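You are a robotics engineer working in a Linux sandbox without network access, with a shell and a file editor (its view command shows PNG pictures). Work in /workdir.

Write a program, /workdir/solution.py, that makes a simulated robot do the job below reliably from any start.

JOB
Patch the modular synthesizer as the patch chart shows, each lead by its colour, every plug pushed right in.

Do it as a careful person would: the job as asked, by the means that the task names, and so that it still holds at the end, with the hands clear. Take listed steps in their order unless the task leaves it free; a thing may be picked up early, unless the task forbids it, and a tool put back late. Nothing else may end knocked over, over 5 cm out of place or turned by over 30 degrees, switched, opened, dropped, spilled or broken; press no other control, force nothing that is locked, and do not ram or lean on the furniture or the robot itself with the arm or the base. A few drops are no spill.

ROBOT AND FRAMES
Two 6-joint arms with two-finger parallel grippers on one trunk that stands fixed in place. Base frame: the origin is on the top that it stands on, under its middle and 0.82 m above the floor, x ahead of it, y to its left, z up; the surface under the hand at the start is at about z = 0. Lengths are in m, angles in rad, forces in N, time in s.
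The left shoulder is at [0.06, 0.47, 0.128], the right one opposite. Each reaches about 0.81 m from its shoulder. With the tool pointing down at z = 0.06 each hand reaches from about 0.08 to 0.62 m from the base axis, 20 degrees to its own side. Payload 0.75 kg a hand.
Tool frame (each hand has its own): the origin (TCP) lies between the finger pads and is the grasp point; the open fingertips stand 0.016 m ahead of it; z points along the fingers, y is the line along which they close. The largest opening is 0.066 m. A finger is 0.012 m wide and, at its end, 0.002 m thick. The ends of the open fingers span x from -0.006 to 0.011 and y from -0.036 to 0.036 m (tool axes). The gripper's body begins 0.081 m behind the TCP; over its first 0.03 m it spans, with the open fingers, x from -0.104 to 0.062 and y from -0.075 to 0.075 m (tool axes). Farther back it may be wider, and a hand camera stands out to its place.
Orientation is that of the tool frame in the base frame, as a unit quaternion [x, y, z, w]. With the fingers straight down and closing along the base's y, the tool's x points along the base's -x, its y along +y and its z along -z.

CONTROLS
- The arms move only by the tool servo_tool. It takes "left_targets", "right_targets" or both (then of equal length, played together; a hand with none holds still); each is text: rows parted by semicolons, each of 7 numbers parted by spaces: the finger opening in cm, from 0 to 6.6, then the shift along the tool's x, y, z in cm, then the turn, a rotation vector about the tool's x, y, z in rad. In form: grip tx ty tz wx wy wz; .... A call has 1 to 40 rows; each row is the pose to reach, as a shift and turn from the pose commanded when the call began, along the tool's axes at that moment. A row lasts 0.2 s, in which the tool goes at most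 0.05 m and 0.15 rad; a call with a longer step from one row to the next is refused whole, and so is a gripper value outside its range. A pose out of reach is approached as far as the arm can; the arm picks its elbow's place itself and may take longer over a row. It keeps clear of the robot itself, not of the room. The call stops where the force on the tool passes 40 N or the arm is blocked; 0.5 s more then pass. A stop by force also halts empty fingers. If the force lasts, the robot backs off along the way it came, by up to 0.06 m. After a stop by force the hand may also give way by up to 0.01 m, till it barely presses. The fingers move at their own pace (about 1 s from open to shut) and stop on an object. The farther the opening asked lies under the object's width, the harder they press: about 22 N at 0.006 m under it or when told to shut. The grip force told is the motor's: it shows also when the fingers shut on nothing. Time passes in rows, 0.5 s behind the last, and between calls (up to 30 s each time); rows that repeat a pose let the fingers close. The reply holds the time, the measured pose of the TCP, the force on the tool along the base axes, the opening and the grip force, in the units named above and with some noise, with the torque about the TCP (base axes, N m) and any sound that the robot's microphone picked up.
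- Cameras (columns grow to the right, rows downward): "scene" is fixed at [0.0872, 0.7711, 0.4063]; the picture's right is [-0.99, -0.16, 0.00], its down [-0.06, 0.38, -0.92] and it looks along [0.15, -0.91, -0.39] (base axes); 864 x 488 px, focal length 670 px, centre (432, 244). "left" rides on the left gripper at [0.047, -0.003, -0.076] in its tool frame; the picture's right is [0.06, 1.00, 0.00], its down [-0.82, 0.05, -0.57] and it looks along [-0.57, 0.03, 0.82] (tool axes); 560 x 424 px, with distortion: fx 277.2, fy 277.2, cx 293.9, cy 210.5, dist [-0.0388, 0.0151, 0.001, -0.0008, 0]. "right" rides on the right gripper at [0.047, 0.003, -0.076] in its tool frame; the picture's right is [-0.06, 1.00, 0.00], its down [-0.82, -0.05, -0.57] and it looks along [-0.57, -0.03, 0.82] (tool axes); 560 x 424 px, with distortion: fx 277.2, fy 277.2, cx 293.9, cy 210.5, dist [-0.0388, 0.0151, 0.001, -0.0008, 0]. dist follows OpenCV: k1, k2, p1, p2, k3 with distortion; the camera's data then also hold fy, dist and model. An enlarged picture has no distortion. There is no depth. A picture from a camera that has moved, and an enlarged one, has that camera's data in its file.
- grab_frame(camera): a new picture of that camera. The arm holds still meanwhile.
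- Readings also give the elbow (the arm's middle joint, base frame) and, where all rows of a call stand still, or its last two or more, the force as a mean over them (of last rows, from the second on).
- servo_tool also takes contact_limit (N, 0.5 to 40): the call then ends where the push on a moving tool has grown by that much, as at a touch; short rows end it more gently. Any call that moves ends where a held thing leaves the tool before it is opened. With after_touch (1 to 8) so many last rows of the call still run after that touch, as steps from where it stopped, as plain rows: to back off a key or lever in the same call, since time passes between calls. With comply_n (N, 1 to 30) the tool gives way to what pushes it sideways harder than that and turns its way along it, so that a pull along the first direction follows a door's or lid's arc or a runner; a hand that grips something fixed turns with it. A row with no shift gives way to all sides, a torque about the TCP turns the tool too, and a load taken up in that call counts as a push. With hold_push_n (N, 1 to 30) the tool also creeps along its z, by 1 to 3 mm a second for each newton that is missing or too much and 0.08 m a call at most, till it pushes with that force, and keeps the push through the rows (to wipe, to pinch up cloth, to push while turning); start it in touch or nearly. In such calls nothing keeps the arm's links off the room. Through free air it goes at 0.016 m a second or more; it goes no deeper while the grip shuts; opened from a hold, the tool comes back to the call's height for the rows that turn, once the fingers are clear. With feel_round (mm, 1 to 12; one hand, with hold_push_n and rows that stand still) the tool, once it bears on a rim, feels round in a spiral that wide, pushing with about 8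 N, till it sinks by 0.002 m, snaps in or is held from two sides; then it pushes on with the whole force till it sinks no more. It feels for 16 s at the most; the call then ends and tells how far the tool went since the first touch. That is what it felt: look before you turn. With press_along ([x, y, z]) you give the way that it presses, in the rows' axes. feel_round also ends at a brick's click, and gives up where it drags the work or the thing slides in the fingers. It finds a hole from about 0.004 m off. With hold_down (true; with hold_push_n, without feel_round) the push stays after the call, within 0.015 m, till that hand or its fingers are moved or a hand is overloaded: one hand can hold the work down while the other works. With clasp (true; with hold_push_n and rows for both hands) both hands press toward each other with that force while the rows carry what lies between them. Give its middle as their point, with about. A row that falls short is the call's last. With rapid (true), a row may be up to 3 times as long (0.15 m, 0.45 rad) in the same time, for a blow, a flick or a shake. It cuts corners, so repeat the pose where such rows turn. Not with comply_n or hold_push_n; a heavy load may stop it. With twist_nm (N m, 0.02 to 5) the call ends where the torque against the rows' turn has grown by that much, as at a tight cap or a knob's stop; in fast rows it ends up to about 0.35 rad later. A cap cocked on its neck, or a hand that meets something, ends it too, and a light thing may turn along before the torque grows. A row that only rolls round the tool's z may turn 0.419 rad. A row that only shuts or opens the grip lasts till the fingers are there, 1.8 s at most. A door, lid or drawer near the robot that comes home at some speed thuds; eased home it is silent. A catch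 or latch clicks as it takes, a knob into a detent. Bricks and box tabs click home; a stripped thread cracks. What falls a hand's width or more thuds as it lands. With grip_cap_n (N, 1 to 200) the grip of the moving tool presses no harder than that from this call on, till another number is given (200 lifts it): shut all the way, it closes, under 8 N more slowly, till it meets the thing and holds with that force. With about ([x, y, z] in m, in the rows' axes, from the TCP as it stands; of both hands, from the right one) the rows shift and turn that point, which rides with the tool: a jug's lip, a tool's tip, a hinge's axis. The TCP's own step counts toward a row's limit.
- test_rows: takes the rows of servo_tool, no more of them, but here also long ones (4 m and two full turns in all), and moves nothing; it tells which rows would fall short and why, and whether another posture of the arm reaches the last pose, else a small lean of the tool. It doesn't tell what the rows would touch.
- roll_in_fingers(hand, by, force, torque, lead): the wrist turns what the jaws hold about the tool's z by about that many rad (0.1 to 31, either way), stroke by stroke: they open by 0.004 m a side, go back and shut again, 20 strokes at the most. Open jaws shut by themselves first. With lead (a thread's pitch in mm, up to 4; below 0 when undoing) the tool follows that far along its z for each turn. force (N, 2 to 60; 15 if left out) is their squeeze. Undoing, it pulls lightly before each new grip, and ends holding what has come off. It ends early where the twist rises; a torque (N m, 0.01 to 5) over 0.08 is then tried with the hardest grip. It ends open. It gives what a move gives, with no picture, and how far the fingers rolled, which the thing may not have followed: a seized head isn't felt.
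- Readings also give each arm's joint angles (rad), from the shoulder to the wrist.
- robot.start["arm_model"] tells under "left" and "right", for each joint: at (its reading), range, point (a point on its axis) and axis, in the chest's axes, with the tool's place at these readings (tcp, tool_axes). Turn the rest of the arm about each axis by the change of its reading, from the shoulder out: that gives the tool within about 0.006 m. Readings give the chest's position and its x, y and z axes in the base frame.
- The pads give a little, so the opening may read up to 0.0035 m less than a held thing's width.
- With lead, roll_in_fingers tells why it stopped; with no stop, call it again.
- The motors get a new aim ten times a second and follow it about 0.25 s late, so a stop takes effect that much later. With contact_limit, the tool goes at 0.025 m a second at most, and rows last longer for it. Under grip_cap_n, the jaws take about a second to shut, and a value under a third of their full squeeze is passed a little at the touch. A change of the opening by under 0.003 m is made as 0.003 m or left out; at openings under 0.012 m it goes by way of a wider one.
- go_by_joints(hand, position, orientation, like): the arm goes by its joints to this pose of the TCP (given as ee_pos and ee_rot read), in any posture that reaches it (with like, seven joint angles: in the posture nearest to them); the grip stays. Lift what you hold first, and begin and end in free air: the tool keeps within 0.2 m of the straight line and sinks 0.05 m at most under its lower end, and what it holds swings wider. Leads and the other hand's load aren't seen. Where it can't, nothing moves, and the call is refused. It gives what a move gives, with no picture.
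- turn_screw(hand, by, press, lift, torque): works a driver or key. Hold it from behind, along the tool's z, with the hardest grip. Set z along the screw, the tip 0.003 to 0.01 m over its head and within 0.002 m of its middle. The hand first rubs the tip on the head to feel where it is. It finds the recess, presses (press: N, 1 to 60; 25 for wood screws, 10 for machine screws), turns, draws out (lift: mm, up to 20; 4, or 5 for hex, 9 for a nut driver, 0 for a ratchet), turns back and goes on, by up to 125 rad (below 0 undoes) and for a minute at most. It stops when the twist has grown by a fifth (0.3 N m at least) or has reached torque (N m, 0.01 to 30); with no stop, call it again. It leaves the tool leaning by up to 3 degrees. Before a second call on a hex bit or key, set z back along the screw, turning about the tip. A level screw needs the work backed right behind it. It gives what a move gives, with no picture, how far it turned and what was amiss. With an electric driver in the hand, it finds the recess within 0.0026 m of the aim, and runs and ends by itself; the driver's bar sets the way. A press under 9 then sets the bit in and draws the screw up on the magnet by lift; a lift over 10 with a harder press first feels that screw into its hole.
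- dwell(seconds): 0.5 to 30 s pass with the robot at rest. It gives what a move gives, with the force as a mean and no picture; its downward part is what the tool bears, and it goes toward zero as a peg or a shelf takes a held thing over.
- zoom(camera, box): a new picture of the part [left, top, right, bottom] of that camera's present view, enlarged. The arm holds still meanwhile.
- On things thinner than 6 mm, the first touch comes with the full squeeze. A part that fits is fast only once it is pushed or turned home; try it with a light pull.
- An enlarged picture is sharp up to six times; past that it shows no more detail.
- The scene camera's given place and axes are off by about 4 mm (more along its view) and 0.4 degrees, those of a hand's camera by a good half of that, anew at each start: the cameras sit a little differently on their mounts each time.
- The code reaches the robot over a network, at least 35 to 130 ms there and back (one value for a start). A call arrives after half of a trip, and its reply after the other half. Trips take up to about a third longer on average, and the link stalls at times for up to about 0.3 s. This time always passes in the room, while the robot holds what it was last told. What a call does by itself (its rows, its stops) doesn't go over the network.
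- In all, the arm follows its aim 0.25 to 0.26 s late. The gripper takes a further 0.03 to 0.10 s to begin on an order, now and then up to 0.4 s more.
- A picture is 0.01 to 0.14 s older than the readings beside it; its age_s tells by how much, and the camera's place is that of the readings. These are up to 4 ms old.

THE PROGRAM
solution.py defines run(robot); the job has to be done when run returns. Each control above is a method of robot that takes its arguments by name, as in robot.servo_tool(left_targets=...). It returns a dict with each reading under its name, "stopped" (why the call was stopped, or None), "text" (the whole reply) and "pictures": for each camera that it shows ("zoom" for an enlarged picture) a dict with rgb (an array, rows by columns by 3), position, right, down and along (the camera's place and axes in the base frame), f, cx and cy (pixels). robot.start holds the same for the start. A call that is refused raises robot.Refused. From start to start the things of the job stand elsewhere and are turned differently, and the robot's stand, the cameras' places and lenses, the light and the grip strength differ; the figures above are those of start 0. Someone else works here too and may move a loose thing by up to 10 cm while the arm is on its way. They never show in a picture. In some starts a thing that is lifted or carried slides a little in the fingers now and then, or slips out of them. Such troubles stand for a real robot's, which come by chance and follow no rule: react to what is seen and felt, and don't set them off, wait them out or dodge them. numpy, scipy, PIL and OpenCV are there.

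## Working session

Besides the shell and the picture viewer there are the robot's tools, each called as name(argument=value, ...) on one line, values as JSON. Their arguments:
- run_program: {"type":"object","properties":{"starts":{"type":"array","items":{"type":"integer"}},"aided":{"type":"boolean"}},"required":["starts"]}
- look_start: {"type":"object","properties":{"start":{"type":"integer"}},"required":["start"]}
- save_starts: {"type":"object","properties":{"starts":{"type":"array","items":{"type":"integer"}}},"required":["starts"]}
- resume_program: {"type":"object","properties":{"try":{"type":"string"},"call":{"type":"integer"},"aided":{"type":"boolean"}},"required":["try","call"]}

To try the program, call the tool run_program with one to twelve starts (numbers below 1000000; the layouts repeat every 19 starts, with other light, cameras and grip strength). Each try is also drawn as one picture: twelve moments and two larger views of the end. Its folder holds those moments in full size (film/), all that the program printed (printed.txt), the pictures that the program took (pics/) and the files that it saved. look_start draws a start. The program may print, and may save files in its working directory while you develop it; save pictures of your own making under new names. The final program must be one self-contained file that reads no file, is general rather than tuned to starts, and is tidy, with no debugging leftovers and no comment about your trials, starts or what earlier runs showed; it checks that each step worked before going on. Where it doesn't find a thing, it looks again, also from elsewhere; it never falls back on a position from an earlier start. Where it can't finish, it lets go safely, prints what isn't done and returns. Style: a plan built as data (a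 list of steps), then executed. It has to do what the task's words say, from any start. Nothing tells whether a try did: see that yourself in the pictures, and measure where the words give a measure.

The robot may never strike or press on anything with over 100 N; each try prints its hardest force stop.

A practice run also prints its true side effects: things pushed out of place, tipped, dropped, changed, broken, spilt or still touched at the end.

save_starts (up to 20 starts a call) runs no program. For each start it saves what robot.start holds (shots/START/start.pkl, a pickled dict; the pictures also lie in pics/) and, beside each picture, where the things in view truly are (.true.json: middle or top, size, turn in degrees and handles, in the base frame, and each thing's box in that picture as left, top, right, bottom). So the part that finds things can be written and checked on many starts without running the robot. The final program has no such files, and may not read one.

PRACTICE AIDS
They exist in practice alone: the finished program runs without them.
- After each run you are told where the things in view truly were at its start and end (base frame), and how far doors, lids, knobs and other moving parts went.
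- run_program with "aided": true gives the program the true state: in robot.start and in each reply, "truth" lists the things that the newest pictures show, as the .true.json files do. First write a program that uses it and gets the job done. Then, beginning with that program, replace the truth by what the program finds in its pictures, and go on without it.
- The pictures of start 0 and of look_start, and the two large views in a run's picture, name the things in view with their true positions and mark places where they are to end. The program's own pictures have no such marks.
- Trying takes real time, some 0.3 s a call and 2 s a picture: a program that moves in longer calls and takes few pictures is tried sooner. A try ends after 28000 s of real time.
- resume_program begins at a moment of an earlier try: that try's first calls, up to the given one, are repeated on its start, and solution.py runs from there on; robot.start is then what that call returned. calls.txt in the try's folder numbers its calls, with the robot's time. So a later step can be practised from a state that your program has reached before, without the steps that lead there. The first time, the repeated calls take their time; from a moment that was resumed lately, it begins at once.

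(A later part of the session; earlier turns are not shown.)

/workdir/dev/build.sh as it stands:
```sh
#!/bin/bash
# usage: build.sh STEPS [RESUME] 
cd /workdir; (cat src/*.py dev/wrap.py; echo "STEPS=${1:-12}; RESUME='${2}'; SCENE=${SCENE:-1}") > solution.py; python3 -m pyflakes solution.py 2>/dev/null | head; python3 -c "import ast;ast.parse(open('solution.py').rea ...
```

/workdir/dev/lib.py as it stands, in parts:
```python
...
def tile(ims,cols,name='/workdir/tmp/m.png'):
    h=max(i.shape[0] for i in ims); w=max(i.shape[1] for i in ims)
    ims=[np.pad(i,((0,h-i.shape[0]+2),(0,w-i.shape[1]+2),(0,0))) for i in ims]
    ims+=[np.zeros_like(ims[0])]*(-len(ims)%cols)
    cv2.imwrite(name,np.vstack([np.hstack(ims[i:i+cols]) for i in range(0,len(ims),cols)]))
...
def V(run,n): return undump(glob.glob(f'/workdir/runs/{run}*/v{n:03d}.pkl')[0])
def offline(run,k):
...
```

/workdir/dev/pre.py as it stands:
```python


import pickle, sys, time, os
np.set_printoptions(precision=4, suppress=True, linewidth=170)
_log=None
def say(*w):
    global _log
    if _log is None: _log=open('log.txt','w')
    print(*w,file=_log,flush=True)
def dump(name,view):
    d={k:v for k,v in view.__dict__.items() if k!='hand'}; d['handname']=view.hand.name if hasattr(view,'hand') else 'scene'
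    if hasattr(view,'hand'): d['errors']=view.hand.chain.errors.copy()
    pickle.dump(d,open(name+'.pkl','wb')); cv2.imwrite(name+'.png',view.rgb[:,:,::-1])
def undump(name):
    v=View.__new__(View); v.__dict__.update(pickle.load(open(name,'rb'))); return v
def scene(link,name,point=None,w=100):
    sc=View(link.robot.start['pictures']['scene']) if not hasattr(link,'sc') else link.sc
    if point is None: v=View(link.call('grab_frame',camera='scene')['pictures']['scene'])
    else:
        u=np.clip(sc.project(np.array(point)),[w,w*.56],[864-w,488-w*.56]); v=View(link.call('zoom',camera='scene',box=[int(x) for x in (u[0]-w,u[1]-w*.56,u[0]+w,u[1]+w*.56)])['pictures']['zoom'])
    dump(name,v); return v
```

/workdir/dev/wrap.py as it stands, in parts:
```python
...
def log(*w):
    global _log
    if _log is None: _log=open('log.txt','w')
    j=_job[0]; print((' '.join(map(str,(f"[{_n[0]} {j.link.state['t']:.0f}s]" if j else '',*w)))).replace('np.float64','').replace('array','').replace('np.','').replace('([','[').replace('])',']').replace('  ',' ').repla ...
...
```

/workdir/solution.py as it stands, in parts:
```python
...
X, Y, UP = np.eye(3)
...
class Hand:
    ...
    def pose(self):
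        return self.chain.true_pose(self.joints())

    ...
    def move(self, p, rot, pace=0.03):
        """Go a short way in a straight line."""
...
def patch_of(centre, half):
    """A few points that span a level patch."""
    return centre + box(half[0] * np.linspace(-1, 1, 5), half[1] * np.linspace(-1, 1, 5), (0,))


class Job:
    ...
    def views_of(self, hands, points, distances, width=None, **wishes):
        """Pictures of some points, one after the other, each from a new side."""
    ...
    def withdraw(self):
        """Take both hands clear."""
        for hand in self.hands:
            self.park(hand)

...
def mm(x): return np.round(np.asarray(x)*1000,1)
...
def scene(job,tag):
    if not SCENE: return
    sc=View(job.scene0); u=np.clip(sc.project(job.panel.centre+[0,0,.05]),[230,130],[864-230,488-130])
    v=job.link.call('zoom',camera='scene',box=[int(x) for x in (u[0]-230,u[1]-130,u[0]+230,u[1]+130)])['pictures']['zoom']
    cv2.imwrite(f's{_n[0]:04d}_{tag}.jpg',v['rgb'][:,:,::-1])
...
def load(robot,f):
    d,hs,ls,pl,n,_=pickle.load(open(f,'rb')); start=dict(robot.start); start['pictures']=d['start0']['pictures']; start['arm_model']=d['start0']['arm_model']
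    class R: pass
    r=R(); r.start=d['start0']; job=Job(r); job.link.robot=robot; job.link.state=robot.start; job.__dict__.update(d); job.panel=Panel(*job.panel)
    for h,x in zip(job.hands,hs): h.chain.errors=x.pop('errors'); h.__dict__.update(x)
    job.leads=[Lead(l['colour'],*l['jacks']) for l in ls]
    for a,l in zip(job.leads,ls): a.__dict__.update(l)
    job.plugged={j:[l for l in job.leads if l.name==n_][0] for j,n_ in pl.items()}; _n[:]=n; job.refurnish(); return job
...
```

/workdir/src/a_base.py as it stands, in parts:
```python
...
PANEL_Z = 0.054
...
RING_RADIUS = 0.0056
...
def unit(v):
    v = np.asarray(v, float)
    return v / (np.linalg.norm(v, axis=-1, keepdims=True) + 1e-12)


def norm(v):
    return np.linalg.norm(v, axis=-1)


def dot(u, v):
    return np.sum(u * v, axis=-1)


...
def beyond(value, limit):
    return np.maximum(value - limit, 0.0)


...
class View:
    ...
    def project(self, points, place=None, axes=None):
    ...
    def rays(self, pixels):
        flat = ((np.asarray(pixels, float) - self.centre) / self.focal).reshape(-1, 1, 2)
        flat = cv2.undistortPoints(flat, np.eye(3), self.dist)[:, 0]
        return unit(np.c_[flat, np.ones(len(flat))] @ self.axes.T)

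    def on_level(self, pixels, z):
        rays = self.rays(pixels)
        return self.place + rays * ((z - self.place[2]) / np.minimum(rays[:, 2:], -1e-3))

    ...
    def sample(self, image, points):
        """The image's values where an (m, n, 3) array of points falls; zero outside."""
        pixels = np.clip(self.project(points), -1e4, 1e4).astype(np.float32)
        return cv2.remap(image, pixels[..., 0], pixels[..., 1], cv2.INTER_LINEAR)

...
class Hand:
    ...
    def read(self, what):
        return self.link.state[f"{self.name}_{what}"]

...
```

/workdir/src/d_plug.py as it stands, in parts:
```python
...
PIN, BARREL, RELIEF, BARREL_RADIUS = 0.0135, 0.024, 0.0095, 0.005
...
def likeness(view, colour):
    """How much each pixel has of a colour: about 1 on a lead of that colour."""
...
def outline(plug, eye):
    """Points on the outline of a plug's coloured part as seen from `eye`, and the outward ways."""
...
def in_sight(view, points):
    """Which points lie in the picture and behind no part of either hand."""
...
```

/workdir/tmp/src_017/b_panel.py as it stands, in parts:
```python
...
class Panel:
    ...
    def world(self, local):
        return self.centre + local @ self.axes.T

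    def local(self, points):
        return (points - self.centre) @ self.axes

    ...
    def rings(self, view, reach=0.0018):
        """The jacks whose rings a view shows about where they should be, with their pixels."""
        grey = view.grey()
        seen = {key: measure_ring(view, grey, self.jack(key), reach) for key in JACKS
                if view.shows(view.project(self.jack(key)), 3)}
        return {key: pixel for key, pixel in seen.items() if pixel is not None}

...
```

```bash
cd /workdir; cat > dev/an7.py <<'EOF'
exec(open('/workdir/dev/lib.py').read())
import re
cases=[('021_start2',10,(1,2),[194,195]),('021_start2',10,(1,2),[198,199]),('021_start2',11,(3,0),[246,247])]
for run,k,jack in (('021_start0',6,(2,0)),('021_start0',10,(1,2)),('021_start5',9,(5,1))):
    last=None; on=False
    for l in open(f'/workdir/runs/{run}/log.txt'):
        m=re.search(r'measure \[(\d+),(\d+)\]',l)
        if m: last=[int(m[1]),int(m[2])]
        if 'plug_in' in l: on=f'({jack[0]},{jack[1]})' in l
        if on and 'enter (False' in l and (run!='021_start5' or last[0]>200): cases.append((run,k,jack,last)); break
ims=[]
for run,k,jack,ns in cases:
    job=offline(run,k); print(run,ns)
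    for n in ns:
        v=V(run,n); s,a=v.fit; rings=job.panel.rings(v,0.0025)
        side=unit(np.cross(a,s-v.place)); c=v.project(s+a*0.011); sc=v.focal[0]/norm(s-v.place); z=0.034*sc/400
        M=np.array([[z,0,c[0]-200*z],[0,z,c[1]-200*z]]); im=cv2.warpAffine(v.rgb[:,:,::-1],M,(400,400),flags=cv2.INTER_CUBIC|cv2.WARP_INVERSE_MAP)
        f=lambda p:tuple((((v.project(p)-c)/z+200)*16).astype(int))
        for sg in(1,-1):
            for t in np.linspace(0,PIN,8): cv2.circle(im,f(s+a*t+sg*side*.00175),16,(0,255,0),-1,cv2.LINE_AA,4)
        cv2.circle(im,f(s+a*PIN),24,(0,0,255),-1,cv2.LINE_AA,4)
        for p in outline(v.fit,v.place)[0]: cv2.circle(im,f(p),16,(0,255,255),-1,cv2.LINE_AA,4)
        if jack in rings:
            m=v.on_level([rings[jack]],PANEL_Z)[0]; print('  ',n,(m-job.panel.jack(jack)).round(4),len(rings),[( (v.on_level([p],PANEL_Z)[0]-job.panel.jack(q))[:2]*1e3).round(1).tolist() for q,p in rings.items()])
            for t in np.arange(16)*np.pi/8: cv2.circle(im,f(m+RING_RADIUS*np.array([np.cos(t),np.sin(t),0])),16,(255,0,0),-1,cv2.LINE_AA,4)
            cv2.circle(im,f(m),16,(255,0,255),-1,cv2.LINE_AA,4)
        else: print('  ',n,'no ring',len(rings))
        ims.append(im)
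tile(ims,4)
EOF
python3 dev/an7.py
```

```text
021_start2 [194, 195]
   194 [ 0.0002 -0.0005 -0.    ] 3 [[0.3, -0.6], [0.2, -0.5], [0.2, -0.5]]
   195 [ 0.0002 -0.0005 -0.    ] 6 [[0.2, -0.5], [0.2, -0.4], [0.2, -0.5], [0.2, -0.4], [0.2, -0.5], [0.2, -0.6]]
021_start2 [198, 199]
   198 [ 0.0002 -0.0005 -0.    ] 3 [[0.1, -0.7], [0.1, -0.5], [0.2, -0.5]]
   199 [ 0.0002 -0.0005 -0.    ] 6 [[0.2, -0.6], [0.2, -0.5], [0.2, -0.5], [0.1, -0.5], [0.2, -0.5], [0.1, -0.6]]
021_start2 [246, 247]
   246 no ring 0
   247 [-0.0003 -0.0002  0.    ] 1 [[-0.3, -0.2]]
021_start0 [151, 152]
   151 [ 0.0002 -0.0001 -0.    ] 4 [[0.6, -0.4], [0.9, -0.4], [0.2, -0.1], [0.1, 0.1]]
   152 [ 0.0002 -0.0001 -0.    ] 4 [[0.3, 0.1], [0.2, -0.1], [0.2, -0.1], [0.2, -0.1]]
021_start0 [217, 218]
   217 [ 0.0007 -0.0006 -0.    ] 3 [[0.6, -0.8], [0.5, -0.6], [0.7, -0.6]]
   218 no ring 0
021_start5 [214, 215]
   214 [-0.  0. -0.] 5 [[-0.1, -0.1], [0.0, -0.1], [0.0, 0.1], [-0.0, 0.0], [-0.0, -0.0]]
   215 [-0.  0. -0.] 3 [[-0.1, 0.0], [-0.0, 0.0], [-0.1, -0.1]]
```

View /workdir/tmp/m.png

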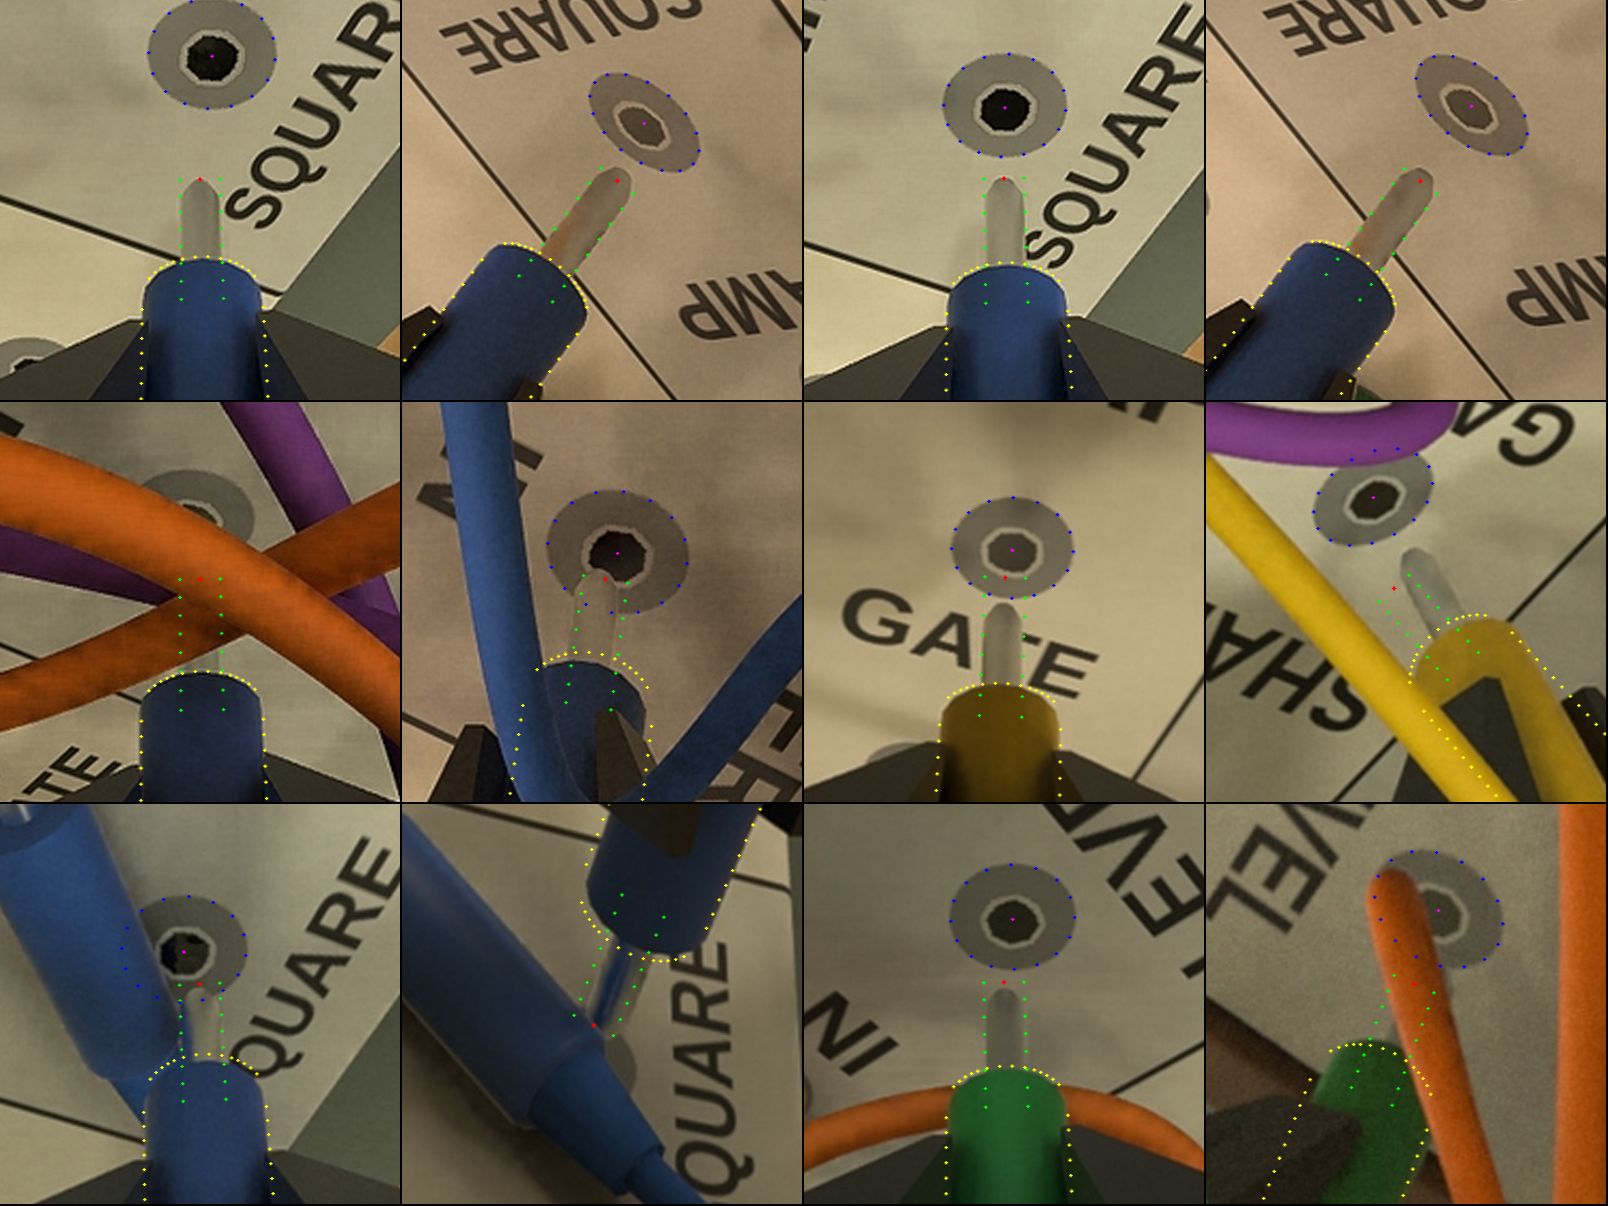

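```bash
cd /workdir; nproc; grep -E 'search|STATE' runs/021_start2/log.txt | cut -c1-60 | tail -22; cat > dev/an8.py <<'EOF'
exec(open('/workdir/dev/lib.py').read())
ims=[]
for run,ns in (('021_start2',[193,234]),('021_start0',[216,236]),('021_start7',[230,250])):
  job=offline(run,11)
  for n in ns:
    while V(run,n).focal[0]>300: n+=1
    v=V(run,n); out=np.zeros(v.rgb.shape)
    for l in job.leads:
        k=likeness(v,l.colour); h=np.degrees(np.angle(l.colour))%360
        c=cv2.cvtColor(np.uint8([[[h/2,255,255]]]),cv2.COLOR_HSV2BGR)[0,0]
        out+= ((k>0.3)*0.4+(k>0.5)*0.6)[...,None]*c
    ims+=[(255*(v.rgb[:,:,::-1]/255.)**.75).astype(np.uint8),np.clip(out,0,255).astype(np.uint8)]
tile(ims,4)
EOF
python3 dev/an8.py
```

```text
2
[702 933s] STATE 7 call 702
[708 943s]  search yellow [133,134] [[277.0,-169.0,22.0],[0.
[777 1022s] STATE 8 call 777
[783 1031s]  search green [146,147] [[270.0,-71.0,60.0],[0.9
[865 1155s]  search green [157,158] [[269.0,-106.0,75.0],[0.
[875 1169s]  search green [160,161] [[250.0,-116.0,89.0],[-0
[894 1191s]  search green [162,163] [[266.0,-112.0,57.0],[-0
[901 1196s] STATE 9 call 901
[907 1207s]  search green [166,167] [[353.0,-118.0,72.0],[0.
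[1006 1345s] STATE 10 call 1006
[1012 1357s]  search blue [183,184] [[280.0,206.0,14.0],[-0.
[1038 1394s]  search blue [187,188] [[325.0,208.0,13.0],[0.0
[1204 1597s] STATE 11 call 1204
[1210 1608s]  search blue [218,219] [[348.0,168.0,47.0],[0.1
[1217 1621s]  search blue [220,221] [[344.0,190.0,20.0],[-0.
[1287 1740s]  search blue [228,229] [[196.0,233.0,15.0],[-1.
[1334 1807s]  search blue [235,236] [[307.0,-21.0,80.0],[0.0
[1343 1816s]  search blue [237,238] [[306.0,-16.0,78.0],[0.0
[1375 1859s]  search blue [241,242] [[307.0,-13.0,76.0],[-0.
[1493 2007s]  search blue [261,262] [[78.0,-148.0,6.0],[-1.0
[1646 2193s]  search blue [287,288] []
[1647 2193s] STATE 12 call 1647Traceback (most recent call last):
  File "/workdir/dev/an8.py", line 6, in <module>
    while V(run,n).focal[0]>300: n+=1
          ~^^^^^^^
  File "<string>", line 34, in V
IndexError: list index out of range
```

View /workdir/tmp/m.png

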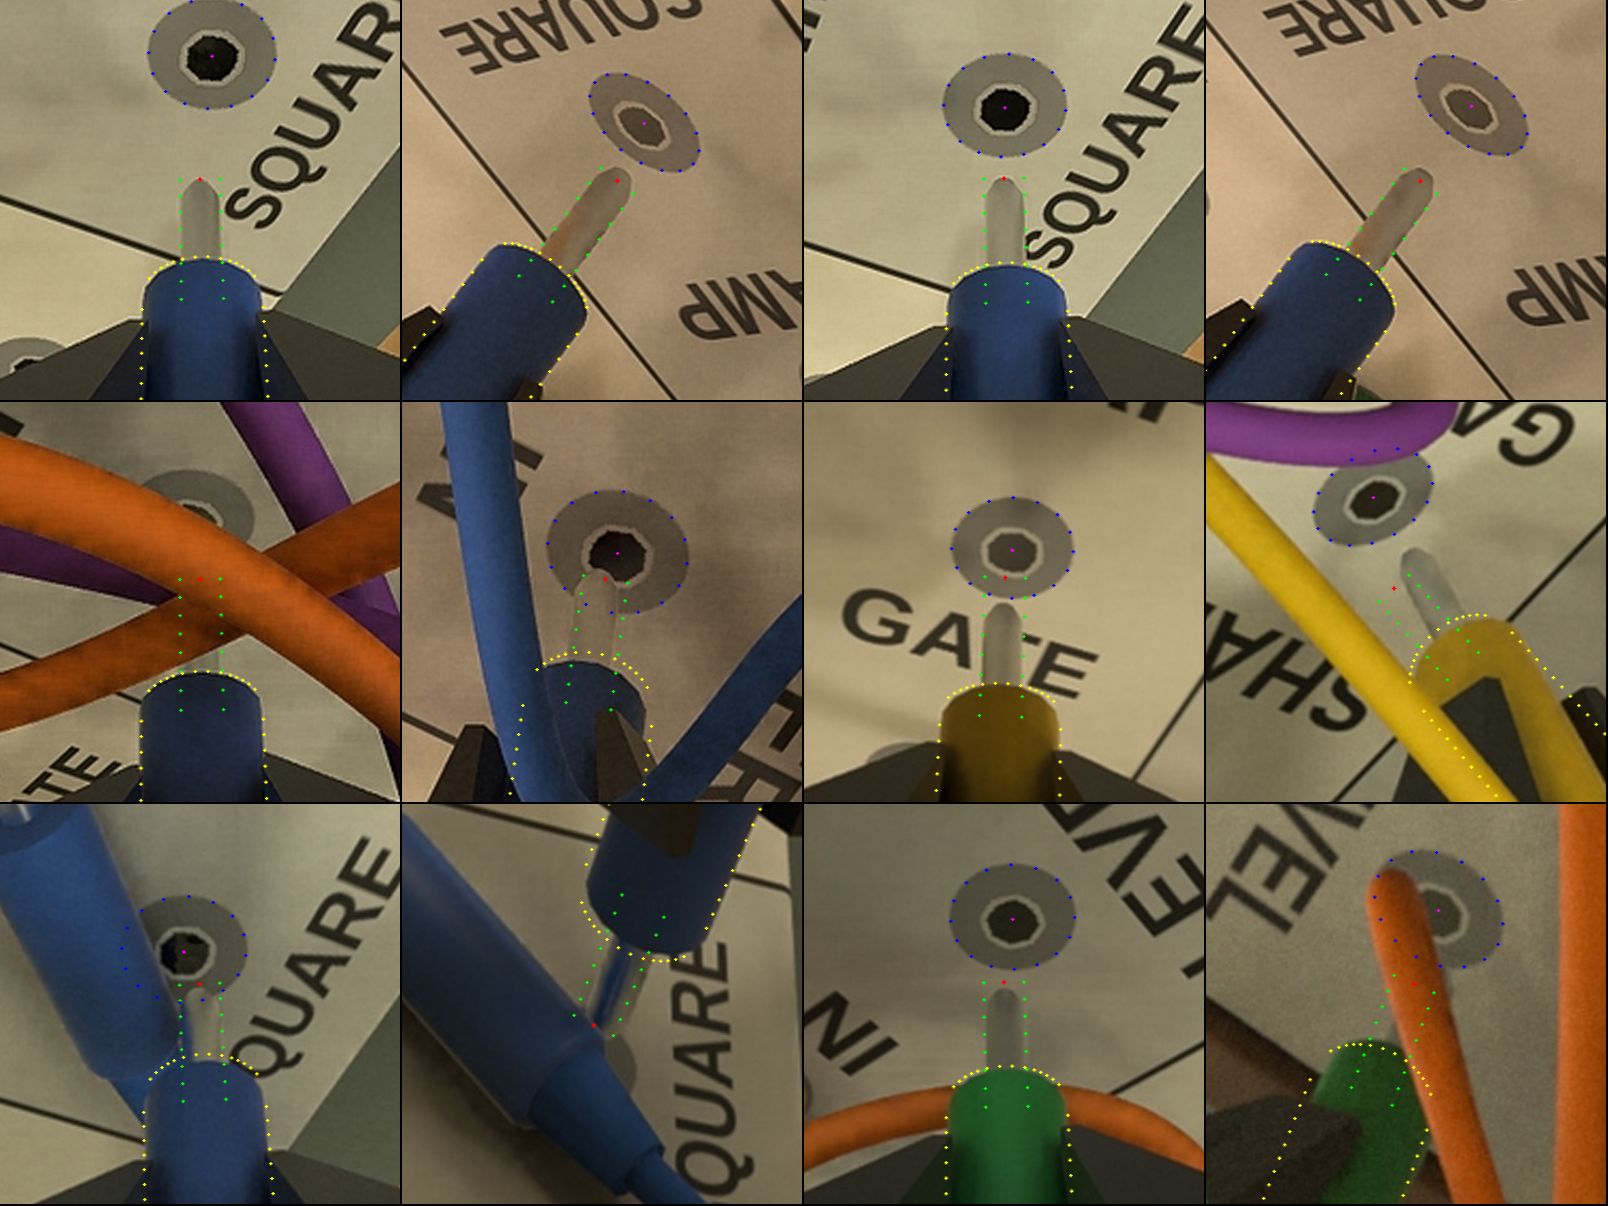

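```bash
cd /workdir; cat > dev/x1.py <<'EOF'

def run(robot):
    try:
        job=_job[0]=load(robot,RESUME); t0=time.time()
        for hand in job.hands:
            p,rot=hand.pose(); hand.move(p+(0.24-p[2])*UP,rot)
        pts=np.vstack([patch_of(job.panel.centre+z*UP,(0.1,0.17)) for z in (0.0,0.12)])
        for v in itertools.islice(job.views_of(job.hands,pts,(0.29,0.38),apart=0.55),7):
            log(v.n,v.hand.name,mm(v.place),mm(v.tcp),time.time()-t0)
        job.withdraw(); scene(job,'end')
    except Exception:
        log(traceback.format_exc()); print(traceback.format_exc()[-600:])
EOF
dev/build.sh 12 /workdir/runs/021_start2/state11.pkl; cat dev/x1.py >> solution.py; tail -3 runs/021_start2/calls.txt; sed -n '1203,1206p' runs/021_start2/calls.txt | cut -c1-100
```

```text
1648 2196.9 s servo_tool
1649 2201.7 s servo_tool
1650 2204.7 s servo_tool
1203 1597.3 s servo_tool
1204 1597.5 s zoom
1205 1603.0 s servo_tool
1206 1603.7 s servo_tool
```

resume_program(try="021_start2", call=1204)

```text
start 2: the program ran to its end; ended at 1665 s after 30 calls; force stops 0; side effects: none; picture: runs/022_start2/film.png
truly, at the start (base frame, m): red patch lead middle [0.21, 0.31, 0.01]; red plug middle [0.189, 0.216, 0.013], turned 96.0 degrees; red plug middle [0.233, 0.216, 0.013], turned 54.0 degrees; yellow patch lead middle [0.215, -0.287, 0.01]; yellow plug middle [0.192, -0.193, 0.013], turned 108.0 degrees; yellow plug middle [0.236, -0.193, 0.013], turned 129.0 degrees; blue patch lead middle [0.302, 0.311, 0.01]; blue plug middle [0.281, 0.217, 0.013], turned 150.0 degrees; blue plug middle [0.325, 0.217, 0.013], turned 47.0 degrees; green patch lead middle [0.307, -0.286, 0.01]; green plug middle [0.284, -0.192, 0.013], turned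 95.0 degrees; green plug middle [0.328, -0.192, 0.013], turned 97.0 degrees; purple patch lead middle [0.394, 0.312, 0.01]; purple plug middle [0.373, 0.218, 0.013], turned 98.0 degrees; purple plug middle [0.417, 0.218, 0.013], turned 138.0 degrees; orange patch lead middle [0.399, -0.285, 0.01]
truly, at the end (base frame, m): red patch lead middle [0.35, 0.119, 0.121]; red plug middle [0.303, 0.084, 0.064], turned 148.0 degrees; red plug middle [0.303, 0.132, 0.064], turned 166.0 degrees; yellow patch lead middle [0.317, 0.121, 0.113]; yellow plug middle [0.303, 0.037, 0.064], turned 115.0 degrees; yellow plug middle [0.268, 0.132, 0.064], turned 49.0 degrees; blue patch lead middle [0.319, 0.112, 0.116]; blue plug middle [0.235, 0.084, 0.064], turned 169.0 degrees; blue plug middle [0.347, 0.183, 0.027], turned -101.0 degrees; green patch lead middle [0.222, -0.034, 0.099]; green plug middle [0.269, 0.036, 0.064], turned -152.0 degrees; green plug middle [0.27, -0.108, 0.064], turned 103.0 degrees; purple patch lead middle [0.318, -0.03, 0.112]; purple plug middle [0.27, -0.06, 0.064], turned 174.0 degrees; purple plug middle [0.27, -0.012, 0.064], turned 141.0 degrees; orange patch lead middle [0.294, -0.049, 0.132]
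```

```bash
cd /workdir; cat runs/022_start2/log.txt; cat > dev/an8.py <<'EOF'
exec(open('/workdir/dev/lib.py').read())
ims=[]; job=offline('021_start2',11)
for n in range(218,224):
    v=V('022',n); out=np.zeros(v.rgb.shape)
    for l in job.leads:
        k=likeness(v,l.colour); h=np.degrees(np.angle(l.colour))%360
        c=cv2.cvtColor(np.uint8([[[h/2,255,255]]]),cv2.COLOR_HSV2BGR)[0,0]
        out+= ((k>0.3)*0.4+(k>0.5)*0.6)[...,None]*c
    ims+=[(255*(v.rgb[:,:,::-1]/255.)**.75).astype(np.uint8),np.clip(out,0,255).astype(np.uint8)]
tile(ims,4)
EOF
python3 dev/an8.py
```

```text
[1211 1614s] 218 left [256.7 18.8 415.8] [265.5 14.2 324.9] 7.369730710983276
[1214 1619s] 219 left [422.  84. 414.5] [385.6 67.6 332.3] 10.843820571899414
[1217 1626s] 220 right [ 384.2 -150.7 402. ] [ 359.1 -117.  329.3] 14.902509927749634
[1220 1633s] 221 left [261. 184. 376.2] [267.7 143.3 294.6] 19.197468280792236
[1223 1638s] 222 right [ 214.2 -204.5 413.7] [ 228.2 -168.  339.3] 22.829988718032837
[1227 1647s] 223 left [282.2 355.6 276.1] [289.7 268.3 250.1] 28.079208374023438
[1231 1656s] 224 right [ 296.1 -296.2 285.4] [ 297.4 -221.6 246.8] 32.460535526275635
```

View /workdir/tmp/m.png

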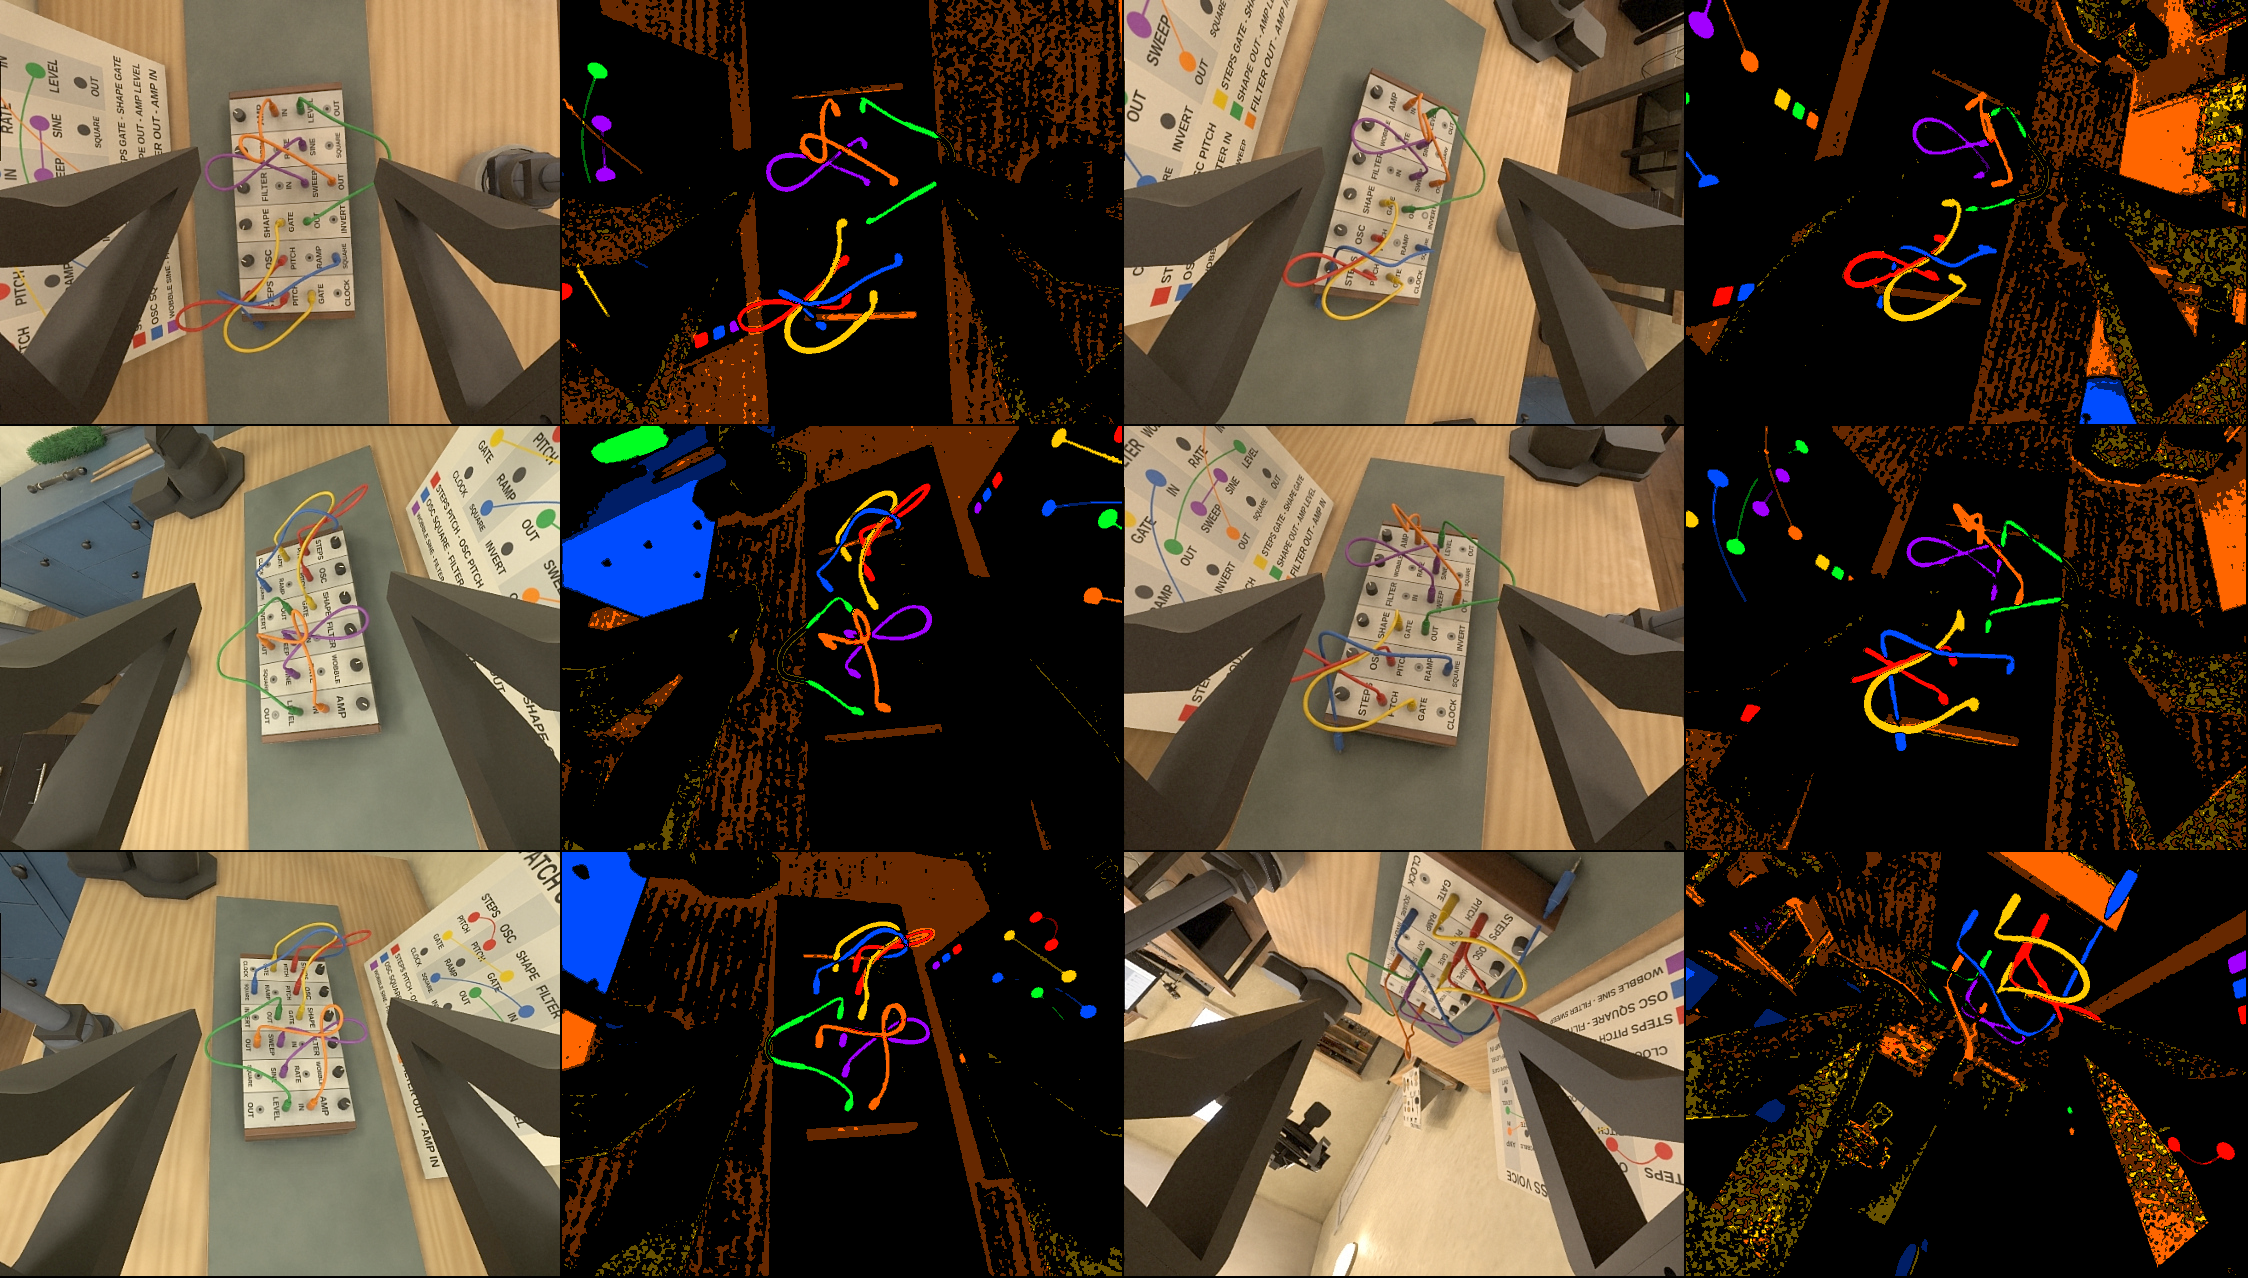

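```bash
cd /workdir; cat > dev/cords.py <<'EOF'
def tint(rgb):
    return rgb @ np.exp(2j * np.pi * np.arange(3) / 3) / (rgb.max(-1) + 0.04)


def strands(view, colour):
    """How much each pixel has of a thin thing of a colour that lies over the pixels around it."""
    if not hasattr(view, "ground"):
        view.tint = tint(cv2.GaussianBlur(view.rgb.astype(np.float32), (0, 0), 0.7) / view.white)
        view.ground = tint(cv2.medianBlur(view.rgb, 25) / view.white)
    share = (view.tint - view.ground) / (0.9 * colour - view.ground + 1e-6)
    share = np.minimum(share.real, 1) * np.exp(-(np.angle(share) / 0.33) ** 4) * (np.abs(colour - view.ground) > 0.2)
    return share.astype(np.float32)


def trace_cords(views, colours, panel):
    step = 0.003
    grid = panel.world(np.mgrid[-0.2:0.2:step, -0.29:0.29:step, -0.03:0.18:step].T)
    flat = grid.reshape(-1, 3)
    pixels = [np.clip(np.rint(view.project(flat)), -1, view.size).astype(int).T + 1 for view in views]
    out = []
    for colour in colours:
        masks = [np.pad(cv2.dilate(strands(view, colour), np.ones((3, 3))) > 0.35, 1) for view in views]
        hits = np.array([mask[v, u] for mask, (u, v) in zip(masks, pixels)])
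        some = np.flatnonzero(hits.sum(0) >= 2)
        seen = np.array([in_sight(view, flat[some]) for view in views])
        hit = hits[:, some] & seen
        good = (hit.sum(0) >= 2) & (hit.sum(0) >= 0.74 * seen.sum(0))
        out.append((flat[some[good]], hit.sum(0)[good]))
    return out
EOF
cat > dev/an9.py <<'EOF'
exec(open('/workdir/dev/lib.py').read()); exec(open('/workdir/dev/cords.py').read())
import time
ims=[]; job=offline('021_start2',11)
def bgr(l): return cv2.cvtColor(np.uint8([[[np.degrees(np.angle(l.colour))%360/2,255,255]]]),cv2.COLOR_HSV2BGR)[0,0]
def plot(res):
    im=np.zeros((424,1120//2*2,3),np.uint8)
    for l,(p,c) in zip(job.leads,res):
        q=job.panel.local(p)
        for a,n in zip(q,c):
            col=(bgr(l)*(1 if n>2 else .5)).tolist()
            cv2.circle(im,(int(280-a[1]*1000),int(212-a[0]*1000)),1,col,-1); cv2.circle(im,(int(840-a[1]*1000),int(380-a[2]*1000)),1,col,-1)
    return im
for n in (219,220):
    v=V('022',n); out=np.zeros(v.rgb.shape)
    for l in job.leads:
        k=strands(v,l.colour); out+= ((k>0.35)*0.4+(k>0.5)*0.6)[...,None]*bgr(l)
    ims.append(np.clip(out,0,255).astype(np.uint8))
ims=[np.hstack(ims)]
for ns in ([218,219,220],[218,219,220,221],[218,219,220,221,222,223,224]):
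    t=time.time(); r=trace_cords([V('022',n) for n in ns],[l.colour for l in job.leads],job.panel); print(ns,time.time()-t,[len(x[0]) for x in r]); ims.append(plot(r))
tile(ims,2)
EOF
python3 dev/an9.py
```

```text
[218, 219, 220] 1.5940124988555908 [1332, 1617, 984, 648, 853, 1453]
[218, 219, 220, 221] 2.276658058166504 [1814, 2630, 1481, 1164, 1590, 3098]
[218, 219, 220, 221, 222, 223, 224] 5.293201446533203 [795, 1032, 784, 421, 618, 1241]
```

View /workdir/tmp/m.png

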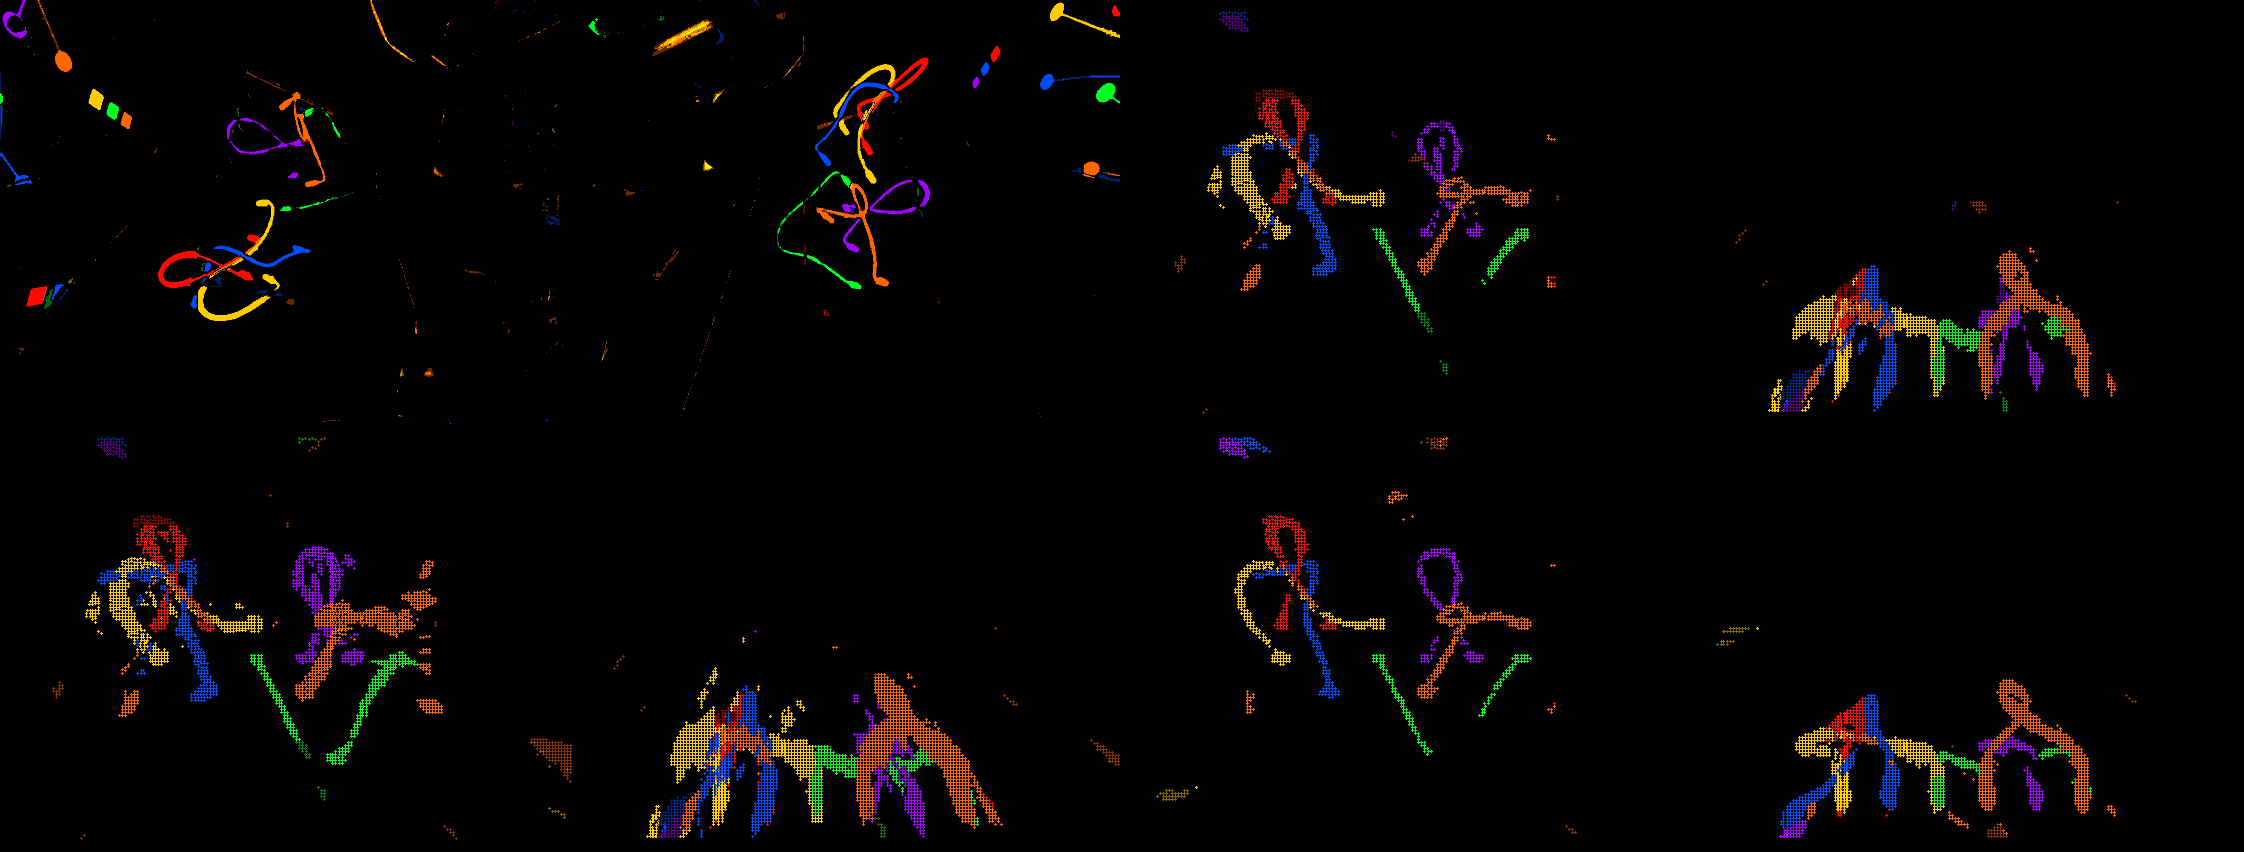

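```bash
cd /workdir; cat > dev/cords.py <<'EOF'
def tint(rgb):
    return rgb @ np.exp(2j * np.pi * np.arange(3) / 3) / (rgb.max(-1) + 0.04)


def strands(view, colour):
    """The log odds, for each pixel, that a cord of this colour lies there over the pixels around it."""
    if not hasattr(view, "ground"):
        view.tint = tint(cv2.GaussianBlur(view.rgb.astype(np.float32), (0, 0), 0.7) / view.white)
        view.ground = tint(cv2.medianBlur(view.rgb, 25) / view.white)
        pixels = np.mgrid[2:view.size[0]:4, 2:view.size[1]:4].T
        free = in_sight(view, view.place + 0.3 * view.rays(pixels)).reshape(pixels.shape[:2])
        view.free = cv2.resize(free.astype(np.float32), view.rgb.shape[1::-1]) > 0.9
    share = (view.tint - view.ground) / (0.8 * colour - view.ground + 1e-6)
    tolerance = 0.33 if is_warm(colour) else 0.6
    share = np.clip(share.real, 0, 1) * np.exp(-(np.angle(share) / tolerance) ** 4) * (np.abs(colour - view.ground) > 0.2)
    return (view.free * np.log((0.1 + cv2.GaussianBlur(share, (0, 0), 1.0)) / 0.4)).astype(np.float32)

def is_warm(colour): return -0.3 < np.angle(colour) < 1.2

def trace_cord(views, colour, start, end=None, length=0.3):
    """Follow a cord from the top of a seated plug, up to that of its other one if that is seated too.

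    Returns points along it, and how well the views bear them out: above 0 if at all.
    """
    step, rng = 0.006, np.random.default_rng(0)
    images, count = [strands(view, colour) for view in views], round(length / step)
    paths, ways, scores = start[None, None], UP[None], np.zeros(1)
    for i in range(count):
        parents = np.repeat(np.arange(len(paths)), 16000 // len(paths))
        turned = unit(ways[parents] + rng.normal(0, 0.3, (len(parents), 3)) * rng.uniform(0.4, 1.5, (len(parents), 1)))
        points = paths[parents, -1] + step * turned
        gains = sum(view.sample(image, points[None])[0] for view, image in zip(views, images)) / len(views)
        totals = scores[parents] + gains - 1.5 * (1 - dot(turned, ways[parents])) - 300 * beyond(0.0, points[:, 2])
        if end is not None:
            left = step * (count - 1 - i)
            totals -= 100 * beyond(norm(points - end - min(left, 0.01) * UP), left - min(left, 0.01) + 0.004)
        order = np.argsort(-totals)
        cells = np.floor(np.c_[points / 0.005, turned / 0.6][order]) @ 200.0 ** np.arange(6)
        keep = order[np.sort(np.unique(cells, return_index=True)[1])[:1000]]
        paths, ways, scores = np.concatenate([paths[parents[keep]], points[keep, None]], 1), turned[keep], totals[keep]
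    return paths[0], scores[0] / count
EOF
cat > dev/an9.py <<'EOF'
exec(open('/workdir/dev/lib.py').read()); exec(open('/workdir/dev/cords.py').read())
import time
ims=[]; job=offline('021_start2',11)
def bgr(l): return cv2.cvtColor(np.uint8([[[np.degrees(np.angle(l.colour))%360/2,255,255]]]),cv2.COLOR_HSV2BGR)[0,0]
def tr(views,l,L):
    tops=[job.panel.jack(j)+(BARREL+RELIEF)*UP for j in l.jacks if j in job.plugged]
    return trace_cord(views,l.colour,*tops,length=L)
vs={n:V('022',n) for n in range(218,225)}
for L in (0.27,0.285,0.3,0.315,0.33): print(L,[round(tr(list(vs.values())[:5],l,L)[1],3) for l in job.leads])
for ns in ([218,219],[218,219,220],[220,221,222],[219,221,224]):
    t=time.time(); r=[tr([vs[n] for n in ns],l,0.3) for l in job.leads]; print(ns,time.time()-t,[(l.name,round(x[1],2),x[0][:,2].max().round(3)) for l,x in zip(job.leads,r)])
    for n in (218,223):
        v=vs[n]; im=cv2.resize((255*(v.rgb[:,:,::-1]/255.)**.75).astype(np.uint8),None,fx=2,fy=2)
        for l,(p,s) in zip(job.leads,r):
            for u in v.project(p): cv2.circle(im,tuple((u*2+.5).astype(int)),2,(bgr(l)*.6).tolist(),-1); cv2.circle(im,tuple((u*2+.5).astype(int)),3,(255,255,255),1)
        ims.append(im[150:750,320:840] if n==218 else im[:600,450:970])
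tile(ims,4)
EOF
python3 dev/an9.py
```

```text
0.27 [np.float64(0.2), np.float64(0.095), np.float64(0.546), np.float64(0.24), np.float64(0.058), np.float64(0.521)]
0.285 [np.float64(0.233), np.float64(0.414), np.float64(0.546), np.float64(0.334), np.float64(0.216), np.float64(0.544)]
0.3 [np.float64(0.287), np.float64(0.508), np.float64(0.549), np.float64(0.349), np.float64(0.218), np.float64(0.595)]
0.315 [np.float64(0.254), np.float64(0.466), np.float64(0.556), np.float64(0.315), np.float64(0.179), np.float64(0.547)]
0.33 [np.float64(0.206), np.float64(0.406), np.float64(0.568), np.float64(0.282), np.float64(0.198), np.float64(0.473)]
[218, 219] 2.48807692527771 [('red', np.float64(0.38), np.float64(0.147)), ('yellow', np.float64(0.57), np.float64(0.124)), ('blue', np.float64(0.71), np.float64(0.144)), ('green', np.float64(0.33), np.float64(0.117)), ('purple', np.float64(0.31), np.float64(0.123)), ('orange', np.float64(0.65), np.float64(0.178))]
[218, 219, 220] 2.868075370788574 [('red', np.float64(0.4), np.float64(0.153)), ('yellow', np.float64(0.49), np.float64(0.125)), ('blue', np.float64(0.55), np.float64(0.163)), ('green', np.float64(0.32), np.float64(0.11)), ('purple', np.float64(0.3), np.float64(0.119)), ('orange', np.float64(0.6), np.float64(0.177))]
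[220, 221, 222] 2.8341875076293945 [('red', np.float64(0.27), np.float64(0.141)), ('yellow', np.float64(0.48), np.float64(0.126)), ('blue', np.float64(0.56), np.float64(0.163)), ('green', np.float64(0.4), np.float64(0.111)), ('purple', np.float64(0.23), np.float64(0.118)), ('orange', np.float64(0.57), np.float64(0.179))]
[219, 221, 224] 2.9119794368743896 [('red', np.float64(0.1), np.float64(0.15)), ('yellow', np.float64(-0.14), np.float64(0.12)), ('blue', np.float64(0.37), np.float64(0.165)), ('green', np.float64(0.27), np.float64(0.11)), ('purple', np.float64(0.31), np.float64(0.119)), ('orange', np.float64(0.62), np.float64(0.178))]
```

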